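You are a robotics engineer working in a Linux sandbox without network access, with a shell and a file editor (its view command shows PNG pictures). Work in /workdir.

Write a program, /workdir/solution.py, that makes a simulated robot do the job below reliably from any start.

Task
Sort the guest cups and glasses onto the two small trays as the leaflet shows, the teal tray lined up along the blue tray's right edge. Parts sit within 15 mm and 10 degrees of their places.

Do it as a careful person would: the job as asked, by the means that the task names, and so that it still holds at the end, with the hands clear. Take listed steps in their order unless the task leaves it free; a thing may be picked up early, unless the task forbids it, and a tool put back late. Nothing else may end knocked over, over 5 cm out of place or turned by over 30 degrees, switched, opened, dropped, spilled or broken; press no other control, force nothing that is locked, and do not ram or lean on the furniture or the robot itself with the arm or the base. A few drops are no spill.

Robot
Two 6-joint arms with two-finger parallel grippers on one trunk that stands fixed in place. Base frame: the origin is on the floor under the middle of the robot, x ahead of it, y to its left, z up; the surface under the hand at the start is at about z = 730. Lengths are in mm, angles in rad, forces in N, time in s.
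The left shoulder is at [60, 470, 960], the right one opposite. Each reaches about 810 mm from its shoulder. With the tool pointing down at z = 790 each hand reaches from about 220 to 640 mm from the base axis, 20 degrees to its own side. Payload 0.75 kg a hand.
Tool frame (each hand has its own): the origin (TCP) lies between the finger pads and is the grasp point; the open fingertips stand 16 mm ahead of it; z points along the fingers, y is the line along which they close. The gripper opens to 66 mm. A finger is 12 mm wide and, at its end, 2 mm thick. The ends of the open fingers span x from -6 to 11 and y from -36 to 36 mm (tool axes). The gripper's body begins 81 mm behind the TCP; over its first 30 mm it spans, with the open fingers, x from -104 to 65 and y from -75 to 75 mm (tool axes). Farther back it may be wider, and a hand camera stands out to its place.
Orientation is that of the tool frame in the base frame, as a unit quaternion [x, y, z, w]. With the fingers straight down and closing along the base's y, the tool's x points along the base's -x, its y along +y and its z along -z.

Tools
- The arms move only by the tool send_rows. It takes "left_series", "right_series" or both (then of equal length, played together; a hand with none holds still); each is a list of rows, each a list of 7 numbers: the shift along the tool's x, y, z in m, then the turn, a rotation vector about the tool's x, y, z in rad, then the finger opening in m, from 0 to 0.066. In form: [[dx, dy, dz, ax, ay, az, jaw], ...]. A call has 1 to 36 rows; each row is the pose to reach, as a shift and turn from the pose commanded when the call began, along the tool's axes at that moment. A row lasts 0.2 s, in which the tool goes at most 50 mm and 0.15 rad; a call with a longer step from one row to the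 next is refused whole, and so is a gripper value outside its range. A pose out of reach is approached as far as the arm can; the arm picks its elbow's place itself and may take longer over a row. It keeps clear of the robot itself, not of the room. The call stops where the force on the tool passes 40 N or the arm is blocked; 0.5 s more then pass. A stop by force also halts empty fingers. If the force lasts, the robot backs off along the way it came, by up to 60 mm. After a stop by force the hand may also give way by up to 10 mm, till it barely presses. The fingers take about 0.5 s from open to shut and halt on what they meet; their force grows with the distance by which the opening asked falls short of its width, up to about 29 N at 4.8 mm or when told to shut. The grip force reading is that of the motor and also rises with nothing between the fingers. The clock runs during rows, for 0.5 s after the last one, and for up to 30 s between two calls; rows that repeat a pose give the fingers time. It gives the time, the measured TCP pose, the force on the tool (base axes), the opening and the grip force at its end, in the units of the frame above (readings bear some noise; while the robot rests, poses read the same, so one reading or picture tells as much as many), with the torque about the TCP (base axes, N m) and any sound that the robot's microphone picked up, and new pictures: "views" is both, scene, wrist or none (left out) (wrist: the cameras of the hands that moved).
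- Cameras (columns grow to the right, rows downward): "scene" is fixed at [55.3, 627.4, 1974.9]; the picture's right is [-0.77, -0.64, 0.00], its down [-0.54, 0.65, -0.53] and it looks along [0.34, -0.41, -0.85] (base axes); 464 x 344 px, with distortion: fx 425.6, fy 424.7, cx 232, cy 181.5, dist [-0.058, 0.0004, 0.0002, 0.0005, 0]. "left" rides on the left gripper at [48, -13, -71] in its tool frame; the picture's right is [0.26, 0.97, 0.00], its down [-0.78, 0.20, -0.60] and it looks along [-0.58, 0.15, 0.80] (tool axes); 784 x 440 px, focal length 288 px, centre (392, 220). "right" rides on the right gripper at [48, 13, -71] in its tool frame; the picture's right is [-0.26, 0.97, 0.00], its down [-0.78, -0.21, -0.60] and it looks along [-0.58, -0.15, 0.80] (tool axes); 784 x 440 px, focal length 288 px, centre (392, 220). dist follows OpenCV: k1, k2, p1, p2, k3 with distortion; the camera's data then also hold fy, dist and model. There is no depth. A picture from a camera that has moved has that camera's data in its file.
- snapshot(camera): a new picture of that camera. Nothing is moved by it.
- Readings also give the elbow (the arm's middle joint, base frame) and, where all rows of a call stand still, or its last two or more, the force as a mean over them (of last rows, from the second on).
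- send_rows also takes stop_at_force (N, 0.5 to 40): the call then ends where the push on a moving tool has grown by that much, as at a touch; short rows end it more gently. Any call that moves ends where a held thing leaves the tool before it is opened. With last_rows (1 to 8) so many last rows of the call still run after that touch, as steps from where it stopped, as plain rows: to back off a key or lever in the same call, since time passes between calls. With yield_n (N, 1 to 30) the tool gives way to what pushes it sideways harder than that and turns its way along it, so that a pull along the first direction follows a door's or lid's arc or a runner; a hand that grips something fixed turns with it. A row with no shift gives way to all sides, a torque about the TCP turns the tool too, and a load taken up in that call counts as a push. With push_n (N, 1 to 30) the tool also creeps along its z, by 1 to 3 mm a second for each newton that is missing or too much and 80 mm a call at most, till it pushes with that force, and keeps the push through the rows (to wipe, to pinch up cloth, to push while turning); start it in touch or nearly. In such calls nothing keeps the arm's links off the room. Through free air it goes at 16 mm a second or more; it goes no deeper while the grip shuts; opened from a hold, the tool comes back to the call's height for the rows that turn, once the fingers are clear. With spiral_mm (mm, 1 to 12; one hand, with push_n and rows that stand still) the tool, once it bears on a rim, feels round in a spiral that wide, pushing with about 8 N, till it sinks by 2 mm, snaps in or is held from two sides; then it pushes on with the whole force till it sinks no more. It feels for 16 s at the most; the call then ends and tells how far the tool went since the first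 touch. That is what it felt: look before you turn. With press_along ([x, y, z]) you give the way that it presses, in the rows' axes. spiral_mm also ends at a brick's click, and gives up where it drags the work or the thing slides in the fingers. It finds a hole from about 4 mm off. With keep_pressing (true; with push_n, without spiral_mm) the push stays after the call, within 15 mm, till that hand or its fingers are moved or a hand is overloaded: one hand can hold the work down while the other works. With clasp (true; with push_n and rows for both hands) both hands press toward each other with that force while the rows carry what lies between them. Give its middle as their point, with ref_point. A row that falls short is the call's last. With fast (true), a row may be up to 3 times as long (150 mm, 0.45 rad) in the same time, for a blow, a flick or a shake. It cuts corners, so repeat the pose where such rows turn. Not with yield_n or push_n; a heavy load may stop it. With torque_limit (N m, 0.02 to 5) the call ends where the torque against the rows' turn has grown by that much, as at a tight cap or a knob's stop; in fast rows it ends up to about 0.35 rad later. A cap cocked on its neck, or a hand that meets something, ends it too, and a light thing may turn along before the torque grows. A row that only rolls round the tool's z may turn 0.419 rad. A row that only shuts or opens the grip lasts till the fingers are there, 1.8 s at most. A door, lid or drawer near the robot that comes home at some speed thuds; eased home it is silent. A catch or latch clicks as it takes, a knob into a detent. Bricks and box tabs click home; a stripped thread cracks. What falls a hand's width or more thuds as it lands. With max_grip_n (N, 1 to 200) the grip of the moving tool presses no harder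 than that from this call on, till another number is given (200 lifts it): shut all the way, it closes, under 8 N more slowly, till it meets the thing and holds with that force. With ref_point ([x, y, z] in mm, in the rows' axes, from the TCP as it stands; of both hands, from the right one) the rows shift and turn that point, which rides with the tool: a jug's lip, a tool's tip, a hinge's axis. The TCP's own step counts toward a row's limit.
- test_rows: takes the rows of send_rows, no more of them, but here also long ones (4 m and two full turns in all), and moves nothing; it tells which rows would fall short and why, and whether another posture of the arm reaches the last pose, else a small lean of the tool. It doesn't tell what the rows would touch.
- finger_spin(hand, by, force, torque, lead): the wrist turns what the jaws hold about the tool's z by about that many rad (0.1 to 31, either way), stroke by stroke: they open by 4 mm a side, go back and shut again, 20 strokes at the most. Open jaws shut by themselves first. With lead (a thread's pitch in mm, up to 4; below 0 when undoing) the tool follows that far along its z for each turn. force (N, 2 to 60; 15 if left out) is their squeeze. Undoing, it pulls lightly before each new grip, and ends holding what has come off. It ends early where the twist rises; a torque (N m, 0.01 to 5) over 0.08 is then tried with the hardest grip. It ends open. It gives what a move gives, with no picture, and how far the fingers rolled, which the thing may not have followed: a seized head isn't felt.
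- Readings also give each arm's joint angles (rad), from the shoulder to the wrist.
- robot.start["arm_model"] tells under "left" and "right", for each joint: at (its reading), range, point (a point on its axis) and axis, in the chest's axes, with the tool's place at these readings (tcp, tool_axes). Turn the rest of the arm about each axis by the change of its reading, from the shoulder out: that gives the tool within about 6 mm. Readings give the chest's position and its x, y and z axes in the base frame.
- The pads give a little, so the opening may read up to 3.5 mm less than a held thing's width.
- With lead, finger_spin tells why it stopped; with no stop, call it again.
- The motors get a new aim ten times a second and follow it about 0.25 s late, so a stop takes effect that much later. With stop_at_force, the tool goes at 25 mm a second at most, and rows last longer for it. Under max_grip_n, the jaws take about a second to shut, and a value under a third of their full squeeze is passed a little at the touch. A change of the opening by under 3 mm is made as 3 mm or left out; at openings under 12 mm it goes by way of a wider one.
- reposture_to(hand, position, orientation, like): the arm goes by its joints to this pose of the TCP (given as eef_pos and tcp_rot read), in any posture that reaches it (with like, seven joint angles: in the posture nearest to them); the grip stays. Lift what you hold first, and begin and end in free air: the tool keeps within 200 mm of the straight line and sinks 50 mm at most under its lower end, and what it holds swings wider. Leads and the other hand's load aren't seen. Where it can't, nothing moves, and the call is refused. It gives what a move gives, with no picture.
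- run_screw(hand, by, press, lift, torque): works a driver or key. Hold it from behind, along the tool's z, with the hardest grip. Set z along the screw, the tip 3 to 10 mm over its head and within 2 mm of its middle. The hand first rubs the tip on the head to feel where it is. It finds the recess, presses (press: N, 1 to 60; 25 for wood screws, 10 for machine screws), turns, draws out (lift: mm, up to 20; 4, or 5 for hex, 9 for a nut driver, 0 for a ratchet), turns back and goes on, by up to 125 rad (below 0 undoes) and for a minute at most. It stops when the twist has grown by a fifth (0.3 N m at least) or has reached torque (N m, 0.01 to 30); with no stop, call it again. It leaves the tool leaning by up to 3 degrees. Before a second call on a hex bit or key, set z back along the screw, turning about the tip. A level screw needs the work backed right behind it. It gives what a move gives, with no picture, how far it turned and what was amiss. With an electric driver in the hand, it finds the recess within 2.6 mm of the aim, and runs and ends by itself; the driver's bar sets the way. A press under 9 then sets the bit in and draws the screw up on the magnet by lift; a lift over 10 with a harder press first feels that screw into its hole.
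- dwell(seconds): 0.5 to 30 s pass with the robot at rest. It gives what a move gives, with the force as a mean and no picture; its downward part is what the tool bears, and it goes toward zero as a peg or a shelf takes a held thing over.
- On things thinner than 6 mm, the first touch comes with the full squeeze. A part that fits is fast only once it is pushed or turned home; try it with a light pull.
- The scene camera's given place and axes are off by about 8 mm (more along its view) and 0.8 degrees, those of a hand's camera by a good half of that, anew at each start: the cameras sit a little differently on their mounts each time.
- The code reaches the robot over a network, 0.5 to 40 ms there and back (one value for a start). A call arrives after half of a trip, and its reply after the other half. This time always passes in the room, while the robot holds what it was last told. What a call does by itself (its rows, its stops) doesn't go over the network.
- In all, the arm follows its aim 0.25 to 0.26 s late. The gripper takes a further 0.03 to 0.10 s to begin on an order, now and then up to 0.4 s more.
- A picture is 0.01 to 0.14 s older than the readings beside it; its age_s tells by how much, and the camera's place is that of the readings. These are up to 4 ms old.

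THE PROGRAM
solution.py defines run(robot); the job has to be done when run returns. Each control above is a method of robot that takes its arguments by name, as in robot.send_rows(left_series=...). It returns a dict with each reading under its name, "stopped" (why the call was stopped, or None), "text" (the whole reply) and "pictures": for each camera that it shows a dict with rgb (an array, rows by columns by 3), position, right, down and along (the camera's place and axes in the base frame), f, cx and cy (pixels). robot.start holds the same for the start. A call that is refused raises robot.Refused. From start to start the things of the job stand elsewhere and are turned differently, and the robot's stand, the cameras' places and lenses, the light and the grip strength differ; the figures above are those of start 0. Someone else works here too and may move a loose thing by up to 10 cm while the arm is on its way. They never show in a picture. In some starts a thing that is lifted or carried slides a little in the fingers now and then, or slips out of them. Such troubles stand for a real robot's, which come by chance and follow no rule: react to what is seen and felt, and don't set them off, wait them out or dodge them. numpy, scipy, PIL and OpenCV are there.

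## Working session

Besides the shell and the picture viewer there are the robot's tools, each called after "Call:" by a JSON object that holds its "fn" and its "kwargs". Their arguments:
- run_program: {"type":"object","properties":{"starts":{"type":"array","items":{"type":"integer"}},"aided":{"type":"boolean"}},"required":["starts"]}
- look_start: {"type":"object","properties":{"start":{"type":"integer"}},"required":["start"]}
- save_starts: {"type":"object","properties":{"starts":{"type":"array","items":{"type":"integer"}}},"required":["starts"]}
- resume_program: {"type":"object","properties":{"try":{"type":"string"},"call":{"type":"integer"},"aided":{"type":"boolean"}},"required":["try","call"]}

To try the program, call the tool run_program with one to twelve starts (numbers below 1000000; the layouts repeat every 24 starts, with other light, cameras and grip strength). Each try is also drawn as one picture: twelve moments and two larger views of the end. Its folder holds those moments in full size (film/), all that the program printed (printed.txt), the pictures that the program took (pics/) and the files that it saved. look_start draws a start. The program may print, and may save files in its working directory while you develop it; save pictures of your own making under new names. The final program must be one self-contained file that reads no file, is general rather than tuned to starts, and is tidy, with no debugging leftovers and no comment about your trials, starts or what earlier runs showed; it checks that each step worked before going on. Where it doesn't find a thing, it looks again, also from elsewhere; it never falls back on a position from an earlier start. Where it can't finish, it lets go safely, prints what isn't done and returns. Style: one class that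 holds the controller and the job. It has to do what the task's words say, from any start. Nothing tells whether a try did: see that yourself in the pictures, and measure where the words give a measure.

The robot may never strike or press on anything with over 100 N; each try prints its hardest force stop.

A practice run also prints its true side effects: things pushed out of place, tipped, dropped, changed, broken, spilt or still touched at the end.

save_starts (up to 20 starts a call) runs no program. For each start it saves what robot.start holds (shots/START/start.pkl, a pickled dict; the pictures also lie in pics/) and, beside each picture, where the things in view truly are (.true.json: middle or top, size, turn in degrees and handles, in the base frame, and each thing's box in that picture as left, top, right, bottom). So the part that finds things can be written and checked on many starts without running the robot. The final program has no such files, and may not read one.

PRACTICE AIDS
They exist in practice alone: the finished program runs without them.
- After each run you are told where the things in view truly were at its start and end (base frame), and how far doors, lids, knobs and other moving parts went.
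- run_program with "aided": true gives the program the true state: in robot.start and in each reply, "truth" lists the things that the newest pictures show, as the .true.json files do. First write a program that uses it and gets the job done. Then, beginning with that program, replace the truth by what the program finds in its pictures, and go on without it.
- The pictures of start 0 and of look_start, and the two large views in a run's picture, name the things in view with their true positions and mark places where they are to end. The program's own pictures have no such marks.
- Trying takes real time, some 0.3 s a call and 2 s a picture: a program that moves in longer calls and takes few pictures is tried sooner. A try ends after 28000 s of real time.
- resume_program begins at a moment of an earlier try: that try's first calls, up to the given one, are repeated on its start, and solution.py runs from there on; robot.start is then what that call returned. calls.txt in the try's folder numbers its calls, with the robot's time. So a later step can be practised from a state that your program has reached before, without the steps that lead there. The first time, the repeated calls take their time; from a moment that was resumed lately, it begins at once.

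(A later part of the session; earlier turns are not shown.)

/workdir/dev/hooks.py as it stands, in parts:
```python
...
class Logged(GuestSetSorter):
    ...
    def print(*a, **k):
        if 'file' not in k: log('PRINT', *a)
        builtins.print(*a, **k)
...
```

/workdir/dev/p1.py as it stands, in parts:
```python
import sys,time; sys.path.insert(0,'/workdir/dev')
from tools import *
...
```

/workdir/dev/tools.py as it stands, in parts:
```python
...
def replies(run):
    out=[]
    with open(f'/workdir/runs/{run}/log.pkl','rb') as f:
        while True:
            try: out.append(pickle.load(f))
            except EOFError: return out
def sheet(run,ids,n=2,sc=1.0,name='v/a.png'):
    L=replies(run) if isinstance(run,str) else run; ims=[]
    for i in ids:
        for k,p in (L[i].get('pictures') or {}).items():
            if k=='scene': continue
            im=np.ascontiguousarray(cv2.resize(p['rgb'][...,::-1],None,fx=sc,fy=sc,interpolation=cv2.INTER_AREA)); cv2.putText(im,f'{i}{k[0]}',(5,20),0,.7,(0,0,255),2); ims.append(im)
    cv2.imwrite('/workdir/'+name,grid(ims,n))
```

```bash
cd /workdir; head -90 runs/008_start25/out.txt | cut -c1-190; grep -E "^(PICK|PLACED|PRINT|SURVEY|END|TRAY)|STOP" runs/008_start25/out.txt | cut -c1-150
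```

```text
SURVEY #11 16 10s [[561.1, 134.6, 5.2], [486.4, -161.0, -8.5], [846.2, 129.3, -3.9]]
    cleaT(608,459)0.80 blueD(599,320)0.77 greeD(521,446)0.77 pinkD(372,284)0.75 pinkD(378,-352)0.71 greyC(497,326)0.70 blueC(714,422)0.69 yellC(682,322)0.67 greeC(381,451)0.66 cleaT(511,-348
TRAY #11 misfit 149.4
  #12 t37 l [ 290  370 1000] err [ 1.9 -1.4  2.6] [-0.4 -1.   0. ] F [ 4 -2  2] w 66.0
  #13 t42 r [ 366 -143  883] err [1.6 1.  4.9] [ 0.4 -0.3 -0.7] F [1 1 2] w 36.0
     see [ 0.5  0.5 -0.4] [-0.1  0.1 -0.2] *tealTy 0.83/0.43 d0.5
  #14 t44 r [ 366 -144  788] err [-1.  -0.3  0.3] [0.1 0.2 0. ] F [-5 -5  0] w 36.0
     see [-0.  -0.2 -0.3] [-0.  0.  0.] *tealTy 0.91/0.26 d0.6
  #15 t46 r [ 366 -143  778] err [ 1.9  1.8 -0.2] [0.3 0.  0.2] F [2 2 0] w 36.0
  #16 t47 r [ 366 -143  778] err [-0.8 -0.6 -2.8] [-0.3  0.   0. ] F [ 3  3 -2] w 36.0
  #17 t48 r [ 366 -143  778] err [-0.3  0.3 -0.2] [-0.1 -0.   0.3] F [-1  0 -2] w 36.0
  #18 t50 r [ 366 -143  753] err [0.4 1.9 2.3] [ 0.3 -0.   0.4] F [2 3 1] w 36.0
  #19 t52 r [ 366 -143  753] err [-1.8 -1.8 -1.1] [-0.2  0.2 -0. ] F [-1 -2  0] w 36.0
  #20 t53 r [ 366 -143  753] err [0.4 0.4 1. ] [0.1 0.1 0.1] F [-3 -2  0] w 36.0
  #21 grip 0 -> 9.9 33.0 [ 366.9 -141.8  753.9]
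  #22 t60 r [ 462 -115  754] err [ 1.3 -0.1  3.5] [ 0.3 -0.7 -0.7] F [-5 -4  3] w 9.2
  #23 t61 r [ 462 -115  754] err [ 2.6 -0.2  1.8] [-0.  -0.3 -0.2] F [-7 -6  4] w 9.2
  #24 t63 r [ 462 -115  754] err [ 2.5 -0.6  0.4] [ 0.  -0.3 -0.2] F [-3 -2  3] w 9.2
  #25 t64 r [ 462 -115  754] err [ 1.2 -1.1  0.8] [-0.  -0.  -0.2] F [-2 -2  3] w 9.6
  #26 grip 36.0 -> 35.6 0.1 [ 461.5 -116.   754.8]
  #27 t69 r [ 461 -116  885] err [ -4.   -1.1 -11.1] [-0.8  1.4  0.5] F [ 2  2 -1] w 35.6
     see [ 0.1 -0.4 -0.5] [-0.1 -0.1  0. ] *blueTy 0.78/1.51 d0.5 *tealTy 0.77/1.32 d3.5
TRAYDONE misfit 5.8
TRAY #29 misfit 5.8
  #30 t79 l [ 290  370 1000] err [ 0.4 -1.4  3.1] [-0.1 -0.4 -0.6] F [ 2 -2  0] w 66.0
  #31 t82 r [ 464 -116  883] err [-1.7  0.4  2.7] [-0.1 -0.2  0.2] F [-10  -7   1] w 35.6
     see [ 0.5  0.  -0.8] [-0.1  0.1 -0.1] *tealTy 0.83/0.43 d0.5
  #32 t85 r [ 464 -115  788] err [ 0.4  0.5 -3.2] [-0.1  0.5  0.2] F [ 0  1 -1] w 35.6
     see [ 0.7 -0.5 -0.9] [-0.1 -0.   0. ] *tealTy 0.71/0.25 d0.3
  #33 t86 r [ 463 -115  778] err [ 0.2 -2.  -1. ] [-0.  -0.   0.3] F [-6 -7  0] w 35.6
  #34 t88 r [ 463 -115  778] err [1.7 0.  0.6] [0.1 0.  0. ] F [-1  0  0] w 35.6
  #35 t89 r [ 463 -115  778] err [-0.4 -1.7 -4. ] [ 0.   0.1 -0.4] F [ 7  4 -3] w 35.6
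  #36 t91 r [ 463 -115  753] err [1.2 1.5 2.9] [ 0.1 -0.2 -0. ] F [4 3 1] w 35.6
  #37 t92 r [ 463 -115  753] err [-1.2 -0.6 -0.5] [-0.2  0.1 -0.1] F [-1 -1  0] w 35.6
  #38 grip 0 -> 10.6 33.0 [ 462.  -115.8  752.7]
  #39 t95 r [ 460 -117  753] err [ 1.8  0.6 -0.1] [ 0.  -0.5 -0.4] F [6 3 0] w 10.2
  #40 t96 r [ 460 -117  753] err [ 0.5 -0.4  1.1] [ 0.  -0.3 -0. ] F [0 0 0] w 10.2
  #41 grip 36.0 -> 36.0 0.0 [ 459.2 -118.5  753.9]
  #42 t101 r [ 459 -119  884] err [-2.3  0.4 -1.5] [0.  0.6 0.3] F [ 2  2 -1] w 36.0
     see [ 0.  -0.1 -0.6] [ 0.  -0.1  0. ] *blueTy 0.79/1.52 d0.2 *tealTy 0.80/1.36 d3.0
TRAYDONE misfit 5.2
TRAY #44 misfit 5.2
  #45 t111 l [ 290  370 1000] err [ 0.  -1.5  3.8] [-0.3 -0.7 -0.8] F [ 4 -3  0] w 66.0
  #46 t114 r [ 460 -118  883] err [-1.7  1.5  1.2] [ 0.  -0.  -0.1] F [-10  -8  -1] w 36.0
     see [ 0.5 -0.3 -0.6] [-0.1  0.  -0.1] *tealTy 0.69/0.42 d0.2
  #47 t117 r [ 460 -118  788] err [ 0.1  0.4 -2.6] [-0.   0.1  0.5] F [ 2  3 -1] w 36.0
     see [ 0.5 -0.5 -0.9] [-0.1  0.   0. ] *tealTy 0.81/0.25 d0.3
  #48 t118 r [ 460 -117  778] err [-0.4 -1.1  0.6] [-0.2  0.3 -0.2] F [-8 -6  0] w 36.0
  #49 t120 r [ 460 -117  753] err [-0.  -0.1 -0.4] [ 0.   0.2 -0.1] F [-5 -3  1] w 36.0
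  #50 grip 0 -> 10.2 33.1 [ 461.9 -116.2  752.6]
  #51 t123 r [ 463 -115  753] err [2.4 1.6 3.5] [ 0.4 -0.6 -0.2] F [-2 -1  2] w 9.6
  #52 t124 r [ 463 -115  753] err [1.7 0.4 0.6] [ 0.1 -0.3  0.2] F [-2  0  2] w 9.9
  #53 t126 r [ 463 -115  753] err [ 1.2 -0.   0.7] [ 0.  -0.1  0.2] F [0 1 2] w 9.9
  #54 grip 36.0 -> 35.6 0.2 [ 464.  -115.4  753.1]
  #55 t130 r [ 464 -115  883] err [-2.  -1.  -6.9] [-0.6  0.8 -0. ] F [4 4 0] w 35.6
     see [-0.2 -0.2 -0.3] [-0.  -0.1  0. ] *blueTy 0.84/1.52 d0.5 *tealTy 0.84/1.32 d3.9
TRAYDONE misfit 5.6
TRAY #57 misfit 5.6
  #58 t141 l [ 290  370 1000] err [0.1 0.2 1.8] [-0.3 -0.4 -0.6] F [ 4 -3  1] w 66.0
  #59 t144 r [ 464 -117  883] err [-1.8  0.8  1.9] [ 0.2 -0.1  0.2] F [0 0 1] w 35.6
     see [ 0.3 -0.6 -0.6] [-0.   0.  -0.1] *tealTy 0.78/0.43 d0.8
  #60 t147 r [ 464 -116  788] err [-1.7 -1.8 -4.4] [-0.6  0.7  0.3] F [-5 -4  0] w 35.6
     see [ 0.4 -0.6 -1. ] [-0.2  0.   0. ] *tealTy 0.73/0.26 d0.3
  #61 t148 r [ 464 -116  778] err [ 0.8 -0.9  0.4] [ 0.1 -0.   0.2] F [-6 -6  0] w 35.6
  #62 t150 r [ 464 -116  753] err [2.  0.1 1.6] [ 0.2 -0.2 -0.2] F [-4 -3  2] w 35.6
  #63 t151 r [ 464 -116  753] err [-1.  -1.5 -1.2] [-0.3  0.3 -0.2] F [-7 -5  1] w 35.6
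  #64 t153 r [ 464 -116  753] err [2.6 1.4 0.7] [ 0.4 -0.6 -0.2] F [4 3 0] w 35.6
  #65 t154 r [ 464 -116  753] err [-1.7 -1.2 -0.6] [-0.4  0.5  0.1] F [-4 -3  2] w 35.6
  #66 grip 0 -> 10.6 32.6 [ 463.1 -115.9  752.7]
  #67 t157 r [ 460 -117  753] err [ 2.9  1.1 -0. ] [ 0.2 -0.5 -0.5] F [5 4 1] w 10.2
  #68 t158 r [ 460 -117  753] err [ 0.5 -0.9  1. ] [ 0.1 -0.2  0. ] F [-2 -2  0] w 10.2
  #69 grip 36.0 -> 36.0 0.0 [ 459.2 -118.5  754. ]
  #70 t163 r [ 459 -119  884] err [-3.3 -0.3 -3.6] [-0.2  0.9  0. ] F [-2 -2 -2] w 36.0
     see [-0.1 -0.3 -0.6] [ 0.  -0.2  0.1] *blueTy 0.82/1.49 d0.5 *tealTy 0.80/1.36 d2.4
TRAYDONE misfit 3.5
  #73 t174 r [ 290 -370 1000] err [0.4 0.2 4.5] [ 0.5 -0.4  0.5] F [5 2 2] w 66.0
PICK #73 pinkD [372.2 284.3] left az 30 tilt 54
  #74 t178 l [252 215 880] err [ 0.7 -0.7  1.8] [-0.6  0.1  0.2] F [0 4 2] w 66.0
     see [-0.1 -0.2 -0.4] [ 0.1  0.4 -0. ] *pinkD 0.70/0.64 d0.2
  #75 t182 l [366 281 819] err [ 1.3 -2.8 -1.2] [-0.  -0.3 -0. ] F [ 1 -2  0] w 66.0
     see [-0.9 -0.1 -0.9] [ 0.2  0.5 -0.1] *pinkD 0.65/1.00 d0.5
  #76 t184 l [367 281 819] err [-0.6 -0.1 -1.6] [ 0.1  0.  -0.1] F [ 0  0 -3] w 66.0
  #77 t185 l [367 281 819] err [-0.5 -0.4  0. ] [0.1 0.3 0.1] F [-1  1 -2] w 66.0
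  #78 t187 l [367 281 784] err [ 0.8 -1.7  0.8] [-0.   0.2 -0.3] F [ 1 -2 -2] w 66.0
  #79 grip 0 -> 51.5 16.1 [367.5 279.4 784.9]
PUT #79 [618.  -30.8] az -40
  #80 t191 l [368 279 810] err [-0.9  2.2 -0.2] [ 0.2 -0.1  0.5] F [-1  1 -2] w 51.5
     hold 0.00/0.00 rim [-4.7  0.1  4.5] d [0. 0. 0.] dturn [0. 0. 0.]
     see [-0.3 -0.3 -1.8] [ 0.1  0.4 -0.1] 
  #81 t196 l [613 -27 825] err [-2.4  2.6 -7.9] [1.2 0.6 0.1] F [-4  4 -1] w 51.5
SURVEY #11 16 10s [[561.1, 134.6, 5.2], [486.4, -161.0, -8.5], [846.2, 129.3, -3.9]]
TRAY #11 misfit 149.4
TRAYDONE misfit 5.8
TRAY #29 misfit 5.8
TRAYDONE misfit 5.2
TRAY #44 misfit 5.2
TRAYDONE misfit 5.6
TRAY #57 misfit 5.6
TRAYDONE misfit 3.5
PICK #73 pinkD [372.2 284.3] left az 30 tilt 54
PLACED pinkD [3.6 1. ]
PICK #87 cleaT [608.6 459.8] left az 40 tilt 45
PLACED cleaT [ 0.  -2.6]
PICK #100 greeC [382.1 452.3] left az 50 tilt 31
PLACED greeC [ 2.4 -2.1]
PICK #115 greyC [498. 327.] left az -20 tilt 22
PLACED greyC [ 0.8 -1.2]
PICK #132 cleaT [ 600.8 -453.9] right az -80 tilt 50
PLACED cleaT [2.2 0.2]
PICK #145 blueD [ 718.6 -459.6] right az 0 tilt 39
PLACED blueD [1.7 0.9]
PICK #163 blueC [715.3 423.4] left az 0 tilt 31
PLACED blueC [-0.4 -0.8]
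PICK #180 yellC [681.8 322.8] left az -10 tilt 22
PLACED yellC [ 2.4 -1.9]
PICK #198 blacC [ 707.6 -360.5] right az 10 tilt 31
PLACED blacC [-0.4 -0.6]
PICK #216 greeD [ 515.3 -439.1] right az 30 tilt 22
PLACED greeD [1.6 0.4]
PICK #231 blacC [294.6  -0.6] left az -60 tilt 0
PLACED blacC [-0.1 -0.3]
PICK #248 oranD [ 768.9 -239.1] right az 20 tilt 54
  #250 STOP the arm stopped short: out of reach
PRINT Looking again: the arm stopped short: out of reach
SURVEY #264 16 8s [[562.9, 134.3, 5.1], [584.0, -108.4, 4.6], [846.2, 129.3, -3.9]]
PICK #265 oranD [ 770.8 -239.7] right az 20 tilt 54
  #267 STOP the arm stopped short: out of reach
PRINT Looking again: the arm stopped short: out of reach
SURVEY #281 16 8s [[563.1, 134.1, 5.1], [583.9, -108.3, 4.6], [846.2, 129.3, -3.9]]
PICK #282 oranD [ 770.5 -239.7] right az 20 tilt 54
  #284 STOP the arm stopped short: out of reach
PRINT Looking again: the arm stopped short: out of reach
SURVEY #298 16 9s [[563.0, 134.2, 5.1], [584.2, -108.6, 4.7], [846.2, 129.3, -3.9]]
PICK #299 oranD [ 770.7 -239.8] right az 20 tilt 54
  #301 STOP the arm stopped short: out of reach
PRINT Looking again: the arm stopped short: out of reach
SURVEY #315 16 9s [[562.9, 134.1, 5.0], [583.9, -108.7, 4.6], [846.2, 129.3, -3.9]]
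PICK #316 oranD [ 770.6 -240.1] right az 20 tilt 54
  #318 STOP the arm stopped short: out of reach
PRINT Looking again: the arm stopped short: out of reach
SURVEY #332 16 10s [[563.0, 134.2, 5.1], [584.2, -108.7, 4.6], [846.2, 129.3, -3.9]]
PICK #333 oranD [ 771. -240.] right az 20 tilt 54
  #335 STOP the arm stopped short: out of reach
PRINT Looking again: the arm stopped short: out of reach
END real 505 s
```

```bash
cd /workdir; export OMP_NUM_THREADS=1; grep -E "hold|PICK|grip 0" runs/008_start25/out.txt | cut -c1-110 | sed -n 5,42p; sed -n '/PICK #248/,/PRINT/p' runs/008_start25/out.txt | cut -c1-150; python3 - <<'E'
import sys; sys.path.insert(0,'/workdir/dev')
from tools import *
L=replies('008_start25')
print([l for l in L[250]['text'].split('\n') if not l.startswith(('left','chest','right_f','right_g','right_el','right_mean'))])
print(L[1]['text'][:400]); print(L[0]['text'][:300])
ids=[i for i in range(73,114) if L[i].get('pictures')]; print(ids)
sheet(L,ids[:12],3,0.66)
E
```

```text
PICK #73 pinkD [372.2 284.3] left az 30 tilt 54
  #79 grip 0 -> 51.5 16.1 [367.5 279.4 784.9]
     hold 0.00/0.00 rim [-4.7  0.1  4.5] d [0. 0. 0.] dturn [0. 0. 0.]
     hold 0.93/0.00 rim [-4.8 -1.1  3.7] d [-0.2 -1.2 -0.8] dturn [-0.5 -0.9  0.7]
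     hold 0.96/0.00 rim [-5.  -1.1  4. ] d [-0.1 -0.   0.2] dturn [-0.  0.  0.]
PICK #87 cleaT [608.6 459.8] left az 40 tilt 45
  #92 grip 0 -> 45.5 16.5 [606.8 456.1 830.3]
     hold 0.81/0.40 rim [-4.  -2.2  3.5] d [-1.8 -1.8  0.9] dturn [-1.1  0.5  1.1]
     hold 0.78/0.39 rim [-5.6 -3.7  4.9] d [-1.6 -1.5  1.3] dturn [-2.4 -0.9  2.5]
     hold 0.47/0.70 rim [-6.  -3.1  6.7] d [-0.4  0.6  1.8] dturn [ 0.5  2.9 -0.9]
PICK #100 greeC [382.1 452.3] left az 50 tilt 31
  #106 grip 0 -> 52.5 17.0 [381.3 450.7 798.2]
     hold 0.94/0.66 rim [-3.4 -0.1 -2.8] d [-0.1 -0.2 -0.3] dturn [-0.2 -1.1  0.1]
     hold 0.91/0.68 rim [-3.  -0.2 -3. ] d [ 0.4 -0.1 -0.2] dturn [-0.  -0.5  0. ]
     hold 1.00/0.68 rim [-3.  0. -3.] d [-0.   0.2 -0. ] dturn [ 0.1  0.3 -0.1]
PICK #115 greyC [498. 327.] left az -20 tilt 22
  #122 grip 0 -> 50.8 16.3 [495.7 327.4 797.1]
     hold 0.81/0.67 rim [-3.1 -0.4 -5.2] d [ 0.7 -0.2 -1.4] dturn [ 0.5 -0.8 -0.2]
     hold 0.71/0.63 rim [-2.1 -1.1 -5.5] d [ 1.  -0.8 -0.3] dturn [-0.7 -1.   0.3]
     hold 0.87/0.67 rim [-2.5  0.1 -5.4] d [-0.4  1.2  0.1] dturn [ 1.2  0.3 -0.4]
PICK #132 cleaT [ 600.8 -453.9] right az -80 tilt 50
  #138 grip 0 -> 44.6 16.0 [ 599.9 -449.1  829.7]
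     hold 0.66/0.12 rim [-8.4  0.9 11.1] d [-5.   0.6  7.5] dturn [ 0.1  5.2 -0.1]
     hold 0.56/0.00 rim [-9.  -0.5 12.3] d [-0.6 -1.4  1.2] dturn [ 0.1  0.7 -0.2]
     hold 0.00/0.00 rim [-9.  -0.5 12.3] d [0. 0. 0.] dturn [0. 0. 0.]
PICK #145 blueD [ 718.6 -459.6] right az 0 tilt 39
  #153 grip 0 -> 51.2 15.8 [ 714.  -459.   785.3]
     hold 0.85/0.65 rim [-3.2  0.2  1.4] d [ 0.4  0.2 -0.6] dturn [-0.1  1.8  0.1]
     hold 0.54/0.65 rim [-3.   0.2  1.3] d [ 0.2 -0.1 -0.1] dturn [ 0.  0. -0.]
     hold 0.50/0.65 rim [-3.1  0.3  0.8] d [-0.1  0.1 -0.4] dturn [-0.  -0.7  0. ]
PICK #163 blueC [715.3 423.4] left az 0 tilt 31
  #171 grip 0 -> 52.1 16.2 [713.  423.8 800.9]
     hold 0.97/0.68 rim [-2.4  0.3 -1.4] d [-0.3  0.2 -1.4] dturn [ 0.2 -0.6 -0.1]
     hold 0.81/0.68 rim [-0.  -1.4 -2.8] d [ 2.4 -1.7 -1.4] dturn [-1.3 -2.   0.7]
     hold 0.84/0.68 rim [-1.3 -0.5 -1.9] d [-1.3  0.9  0.9] dturn [ 0.5  0.7 -0.3]
PICK #180 yellC [681.8 322.8] left az -10 tilt 22
  #190 grip 0 -> 52.1 15.9 [683.  322.7 801.7]
     hold 0.94/0.67 rim [ 1.9 -0.5 -1.5] d [ 1.3 -0.5 -0.9] dturn [-0.3 -0.3  0.1]
PICK #248 oranD [ 768.9 -239.1] right az 20 tilt 54
  #250 STOP the arm stopped short: out of reach
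PRINT Looking again: the arm stopped short: out of reach
['t: 579.1', 'right_eef_pos: [622.6, -297.1, 878.1]', 'right_tcp_rot: [-0.127, 0.897, 0.089, 0.415]', 'right_joint angles: [0.279, 0.515, 0.0, 1.723, 1.089, 0.063, -1.065]']
t: 1.3
left_eef_pos: [321.1, 147.8, 1015.5]
left_tcp_rot: [0.002, 1.0, 0.011, -0.009]
left_force: [1.2, -2.2, 4.4]
left_ft_torque: [0.06, 0.07, 0.02]
left_gripper_width: 66.0
left_grasp_force: 0.0
left_joint angles: [0.89, 0.213, 0.0, 1.443, 0.0, 1.515, 0.885]
left_elbow: [136.0, 376.0, 1240.9]
right_eef_pos: [350.6, -686.5, 1024.6]
right_tcp_rot: [0.001, 1.0, 0.008, -0.011]
right_force: [0.5, -0.
t: 0.0
left_eef_pos: [321.2, 147.6, 1019.2]
left_tcp_rot: [0.002, 1.0, 0.008, -0.006]
left_force: [0.2, -0.1, 0.7]
left_ft_torque: [0.02, 0.03, 0.01]
left_gripper_width: 66.0
left_grasp_force: 0.0
left_joint angles: [0.89, 0.208, 0.0, 1.438, 0.0, 1.517, 0.885]
left_elbow: [135.8, 376.8, 1241.0]
righ
[74, 75, 80, 81, 82, 87, 88, 89, 93, 94, 95, 100, 101, 102, 107, 108, 109]
```

View /workdir/v/a.png

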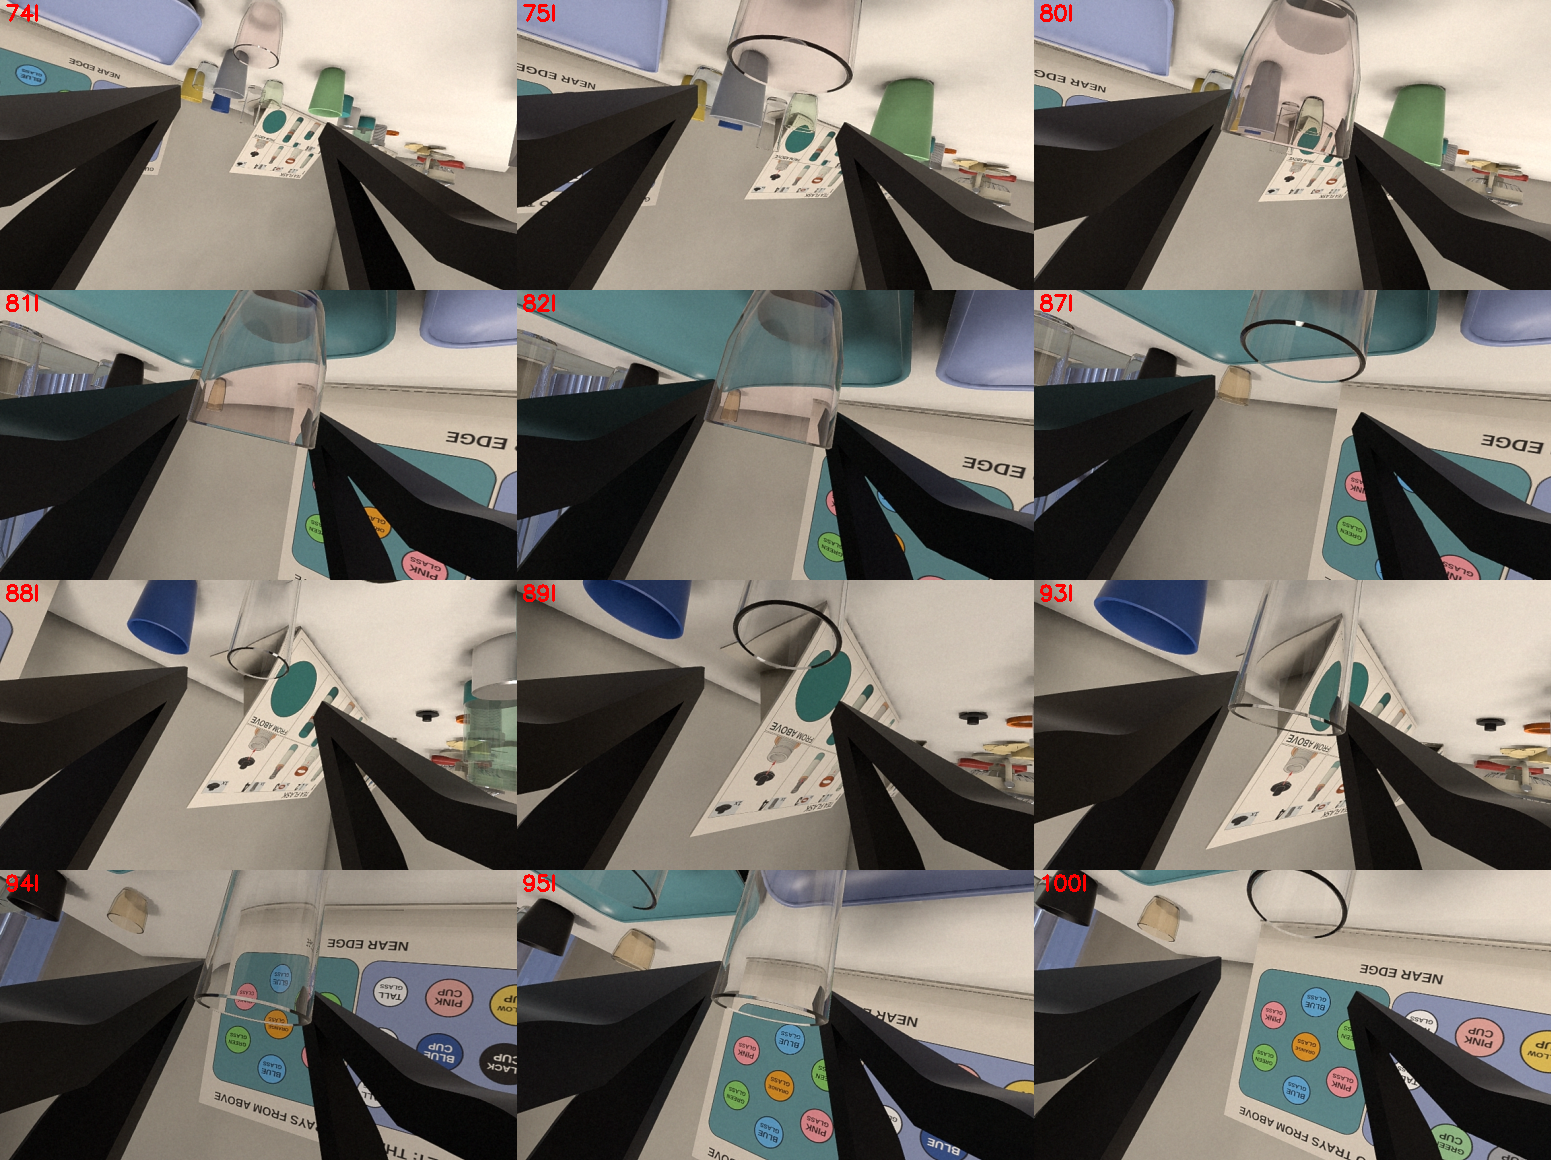

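```bash
cd /workdir; export OMP_NUM_THREADS=1; cat > dev/lag.py <<'E'
import numpy as np,sys
np.set_printoptions(suppress=True,linewidth=200,precision=1)
F0=np.array([0.003, 0.010, 0.009, 0.0, 0.004, 0.0])
for run in sys.argv[1:]:
  D=np.loadtxt(f'runs/{run}/lag.txt')
  for side in (1,-1):
    d=D[D[:,1]==side]; q0,g,q,s=d[:,3:9],d[:,9:15],d[:,15:21],d[:,21:27]
    print(run,side,len(d))
    for j in range(6):
        dq=g[:,j]-q0[:,j]; push=np.clip(dq/0.002,-1,1)
        lag=(q[:,j]-(g[:,j]-s[:,j]+F0[j]*push))*1e3   # reading - pushed command
        o=[]
        for lo,hi in ((-.15,-.03),(-.03,-.008),(-.008,-.002),(-.002,.002),(.002,.008),(.008,.03),(.03,.15)):
            m=(dq>lo)&(dq<=hi); o.append('%5.1f±%3.1f(%2d)'%(lag[m].mean(),lag[m].std(),m.sum()) if m.sum() else ' '*13)
        print('  ',j,' '.join(o),'err rms %.1f'%(1e3*(q[:,j]-g[:,j]).std()))
E
python3 dev/lag.py 008_start25
```

```text
008_start25 1 167
   0   4.4±2.4(10)   4.9±1.6( 9)   4.4±2.1(11)   0.6±2.1(47)  -4.9±1.3(13)  -4.9±1.1( 3)  -3.9±2.1(23) err rms 3.0
   1  35.9±7.2(21)  40.0±6.3( 7)  36.4±5.1(17)  19.2±5.6( 8)   7.5±4.0( 8)   7.0±4.0( 5)   9.0±3.0(30) err rms 6.6
   2  19.7±5.9(11)  18.2±3.6(12)  16.8±3.9( 7)  10.1±4.8(19)   0.7±4.0(13)   2.1±4.3(13)   1.4±4.2(20) err rms 5.4
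   3   2.4±3.0(11)  -0.4±3.2(14)  -1.4±3.8(22)  -2.2±2.4(45)  -2.1±2.6(19)  -2.1±2.4(21)  -0.8±2.3(14) err rms 4.4
   4   4.3±5.2(19)   1.0±3.8( 7)   3.7±4.2(11)   1.6±4.5(15)  -3.2±3.2(10)  -3.6±4.1(15)  -3.0±4.7(24) err rms 5.4
   5   3.8±3.3(29)   3.5±3.5( 8)   3.6±3.1(11)   1.8±3.8(21)   1.7±4.1(19)  -4.1±3.3( 9)  -1.4±4.1( 8) err rms 6.0
008_start25 -1 167
   0   4.8±1.8(12)   3.9±1.4( 7)   4.0±1.7( 7)  -0.2±2.9(68)  -4.9±1.2(10)                -3.0±2.6(31) err rms 2.5
   1  35.5±6.7(14)  36.6±4.7( 9)  32.1±3.6( 7)  18.2±6.4(21)   7.9±2.9(11)   7.5±3.3( 6)   8.9±3.3(30) err rms 6.6
   2  17.4±4.6(13)  13.8±2.6( 7)  14.7±3.8(12)  10.4±6.7(20)  -1.7±3.7(13)  -2.1±4.2(14)   2.2±4.0(20) err rms 5.5
   3  -0.7±5.0(11)  -2.2±9.8(17)  -0.1±3.2(22)  -1.2±2.9(41)  -1.4±4.7(29)  -0.7±3.4(11)  -3.6±3.2(10) err rms 5.5
   4   4.5±3.5(16)   4.4±4.6( 7)   7.1±8.5(10)   4.1±6.9(11)  -2.9±6.0(18)  -1.1±2.7( 6)  -1.7±4.3(29) err rms 5.2
   5   3.4±3.4(20)   2.8±6.7( 8)   0.8±3.2(20)  -0.4±4.4(21)  -3.3±3.0(15)   4.9±12.0(10)   5.0±5.8( 5) err rms 7.7
```

```bash
cd /workdir; export OMP_NUM_THREADS=1; cat > dev/lag2.py <<'E'
import numpy as np,sys
np.set_printoptions(suppress=True,linewidth=200,precision=1)
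F0=np.array([0.003, 0.010, 0.009, 0.0, 0.004, 0.0])
for run in sys.argv[1:]:
  D=np.loadtxt(f'runs/{run}/lag.txt')
  for side in (1,-1):
    d=D[D[:,1]==side]; q0,g,q,s=d[:,3:9],d[:,9:15],d[:,15:21],d[:,21:27]
    up=np.pi/2-0.1974-g[:,1]; fore=-(g[:,1]+g[:,2]-np.pi/2)
    r2=300*np.cos(fore); r1=306*np.cos(up)+r2
    for j in (0,1,2,4):
        dq=g[:,j]-q0[:,j]; push=np.clip(dq/0.002,-1,1)
        lag=(q[:,j]-(g[:,j]-s[:,j]+F0[j]*push))*1e3
        m=(abs(dq)>0.004)&(np.abs(g-q0).max(1)<0.35)
        r=(r1-500)/100; 
        A=np.column_stack([np.ones(len(r)),r,push,push*r,d[:,2]])[m]
        p=np.linalg.lstsq(A,lag[m],rcond=None)[0]
        print(side,j,m.sum(),p,'res %.1f'%(lag[m]-A@p).std())
E
python3 dev/lag2.py 008_start25
```

```text
1 0 18 [ 0.4 -0.5 -4.3 -0.4 -0.9] res 1.5
1 1 62 [ 23.6   4.5 -13.7  -1.4  -0.7] res 3.2
1 2 52 [ 9.9  1.  -9.2 -0.6  0.9] res 4.2
1 4 57 [ 0.4  0.6 -4.  -0.3 -0.5] res 4.7
-1 0 6 [  5.    9.8   3.4   2.2 -22.6] res 0.1
-1 1 55 [ 21.    4.5 -13.6  -2.    2.7] res 3.8
-1 2 47 [ 7.7  1.  -8.3 -1.7  0.2] res 4.4
-1 4 58 [ 1.1  1.2 -4.5  0.1  5.2] res 5.4
```

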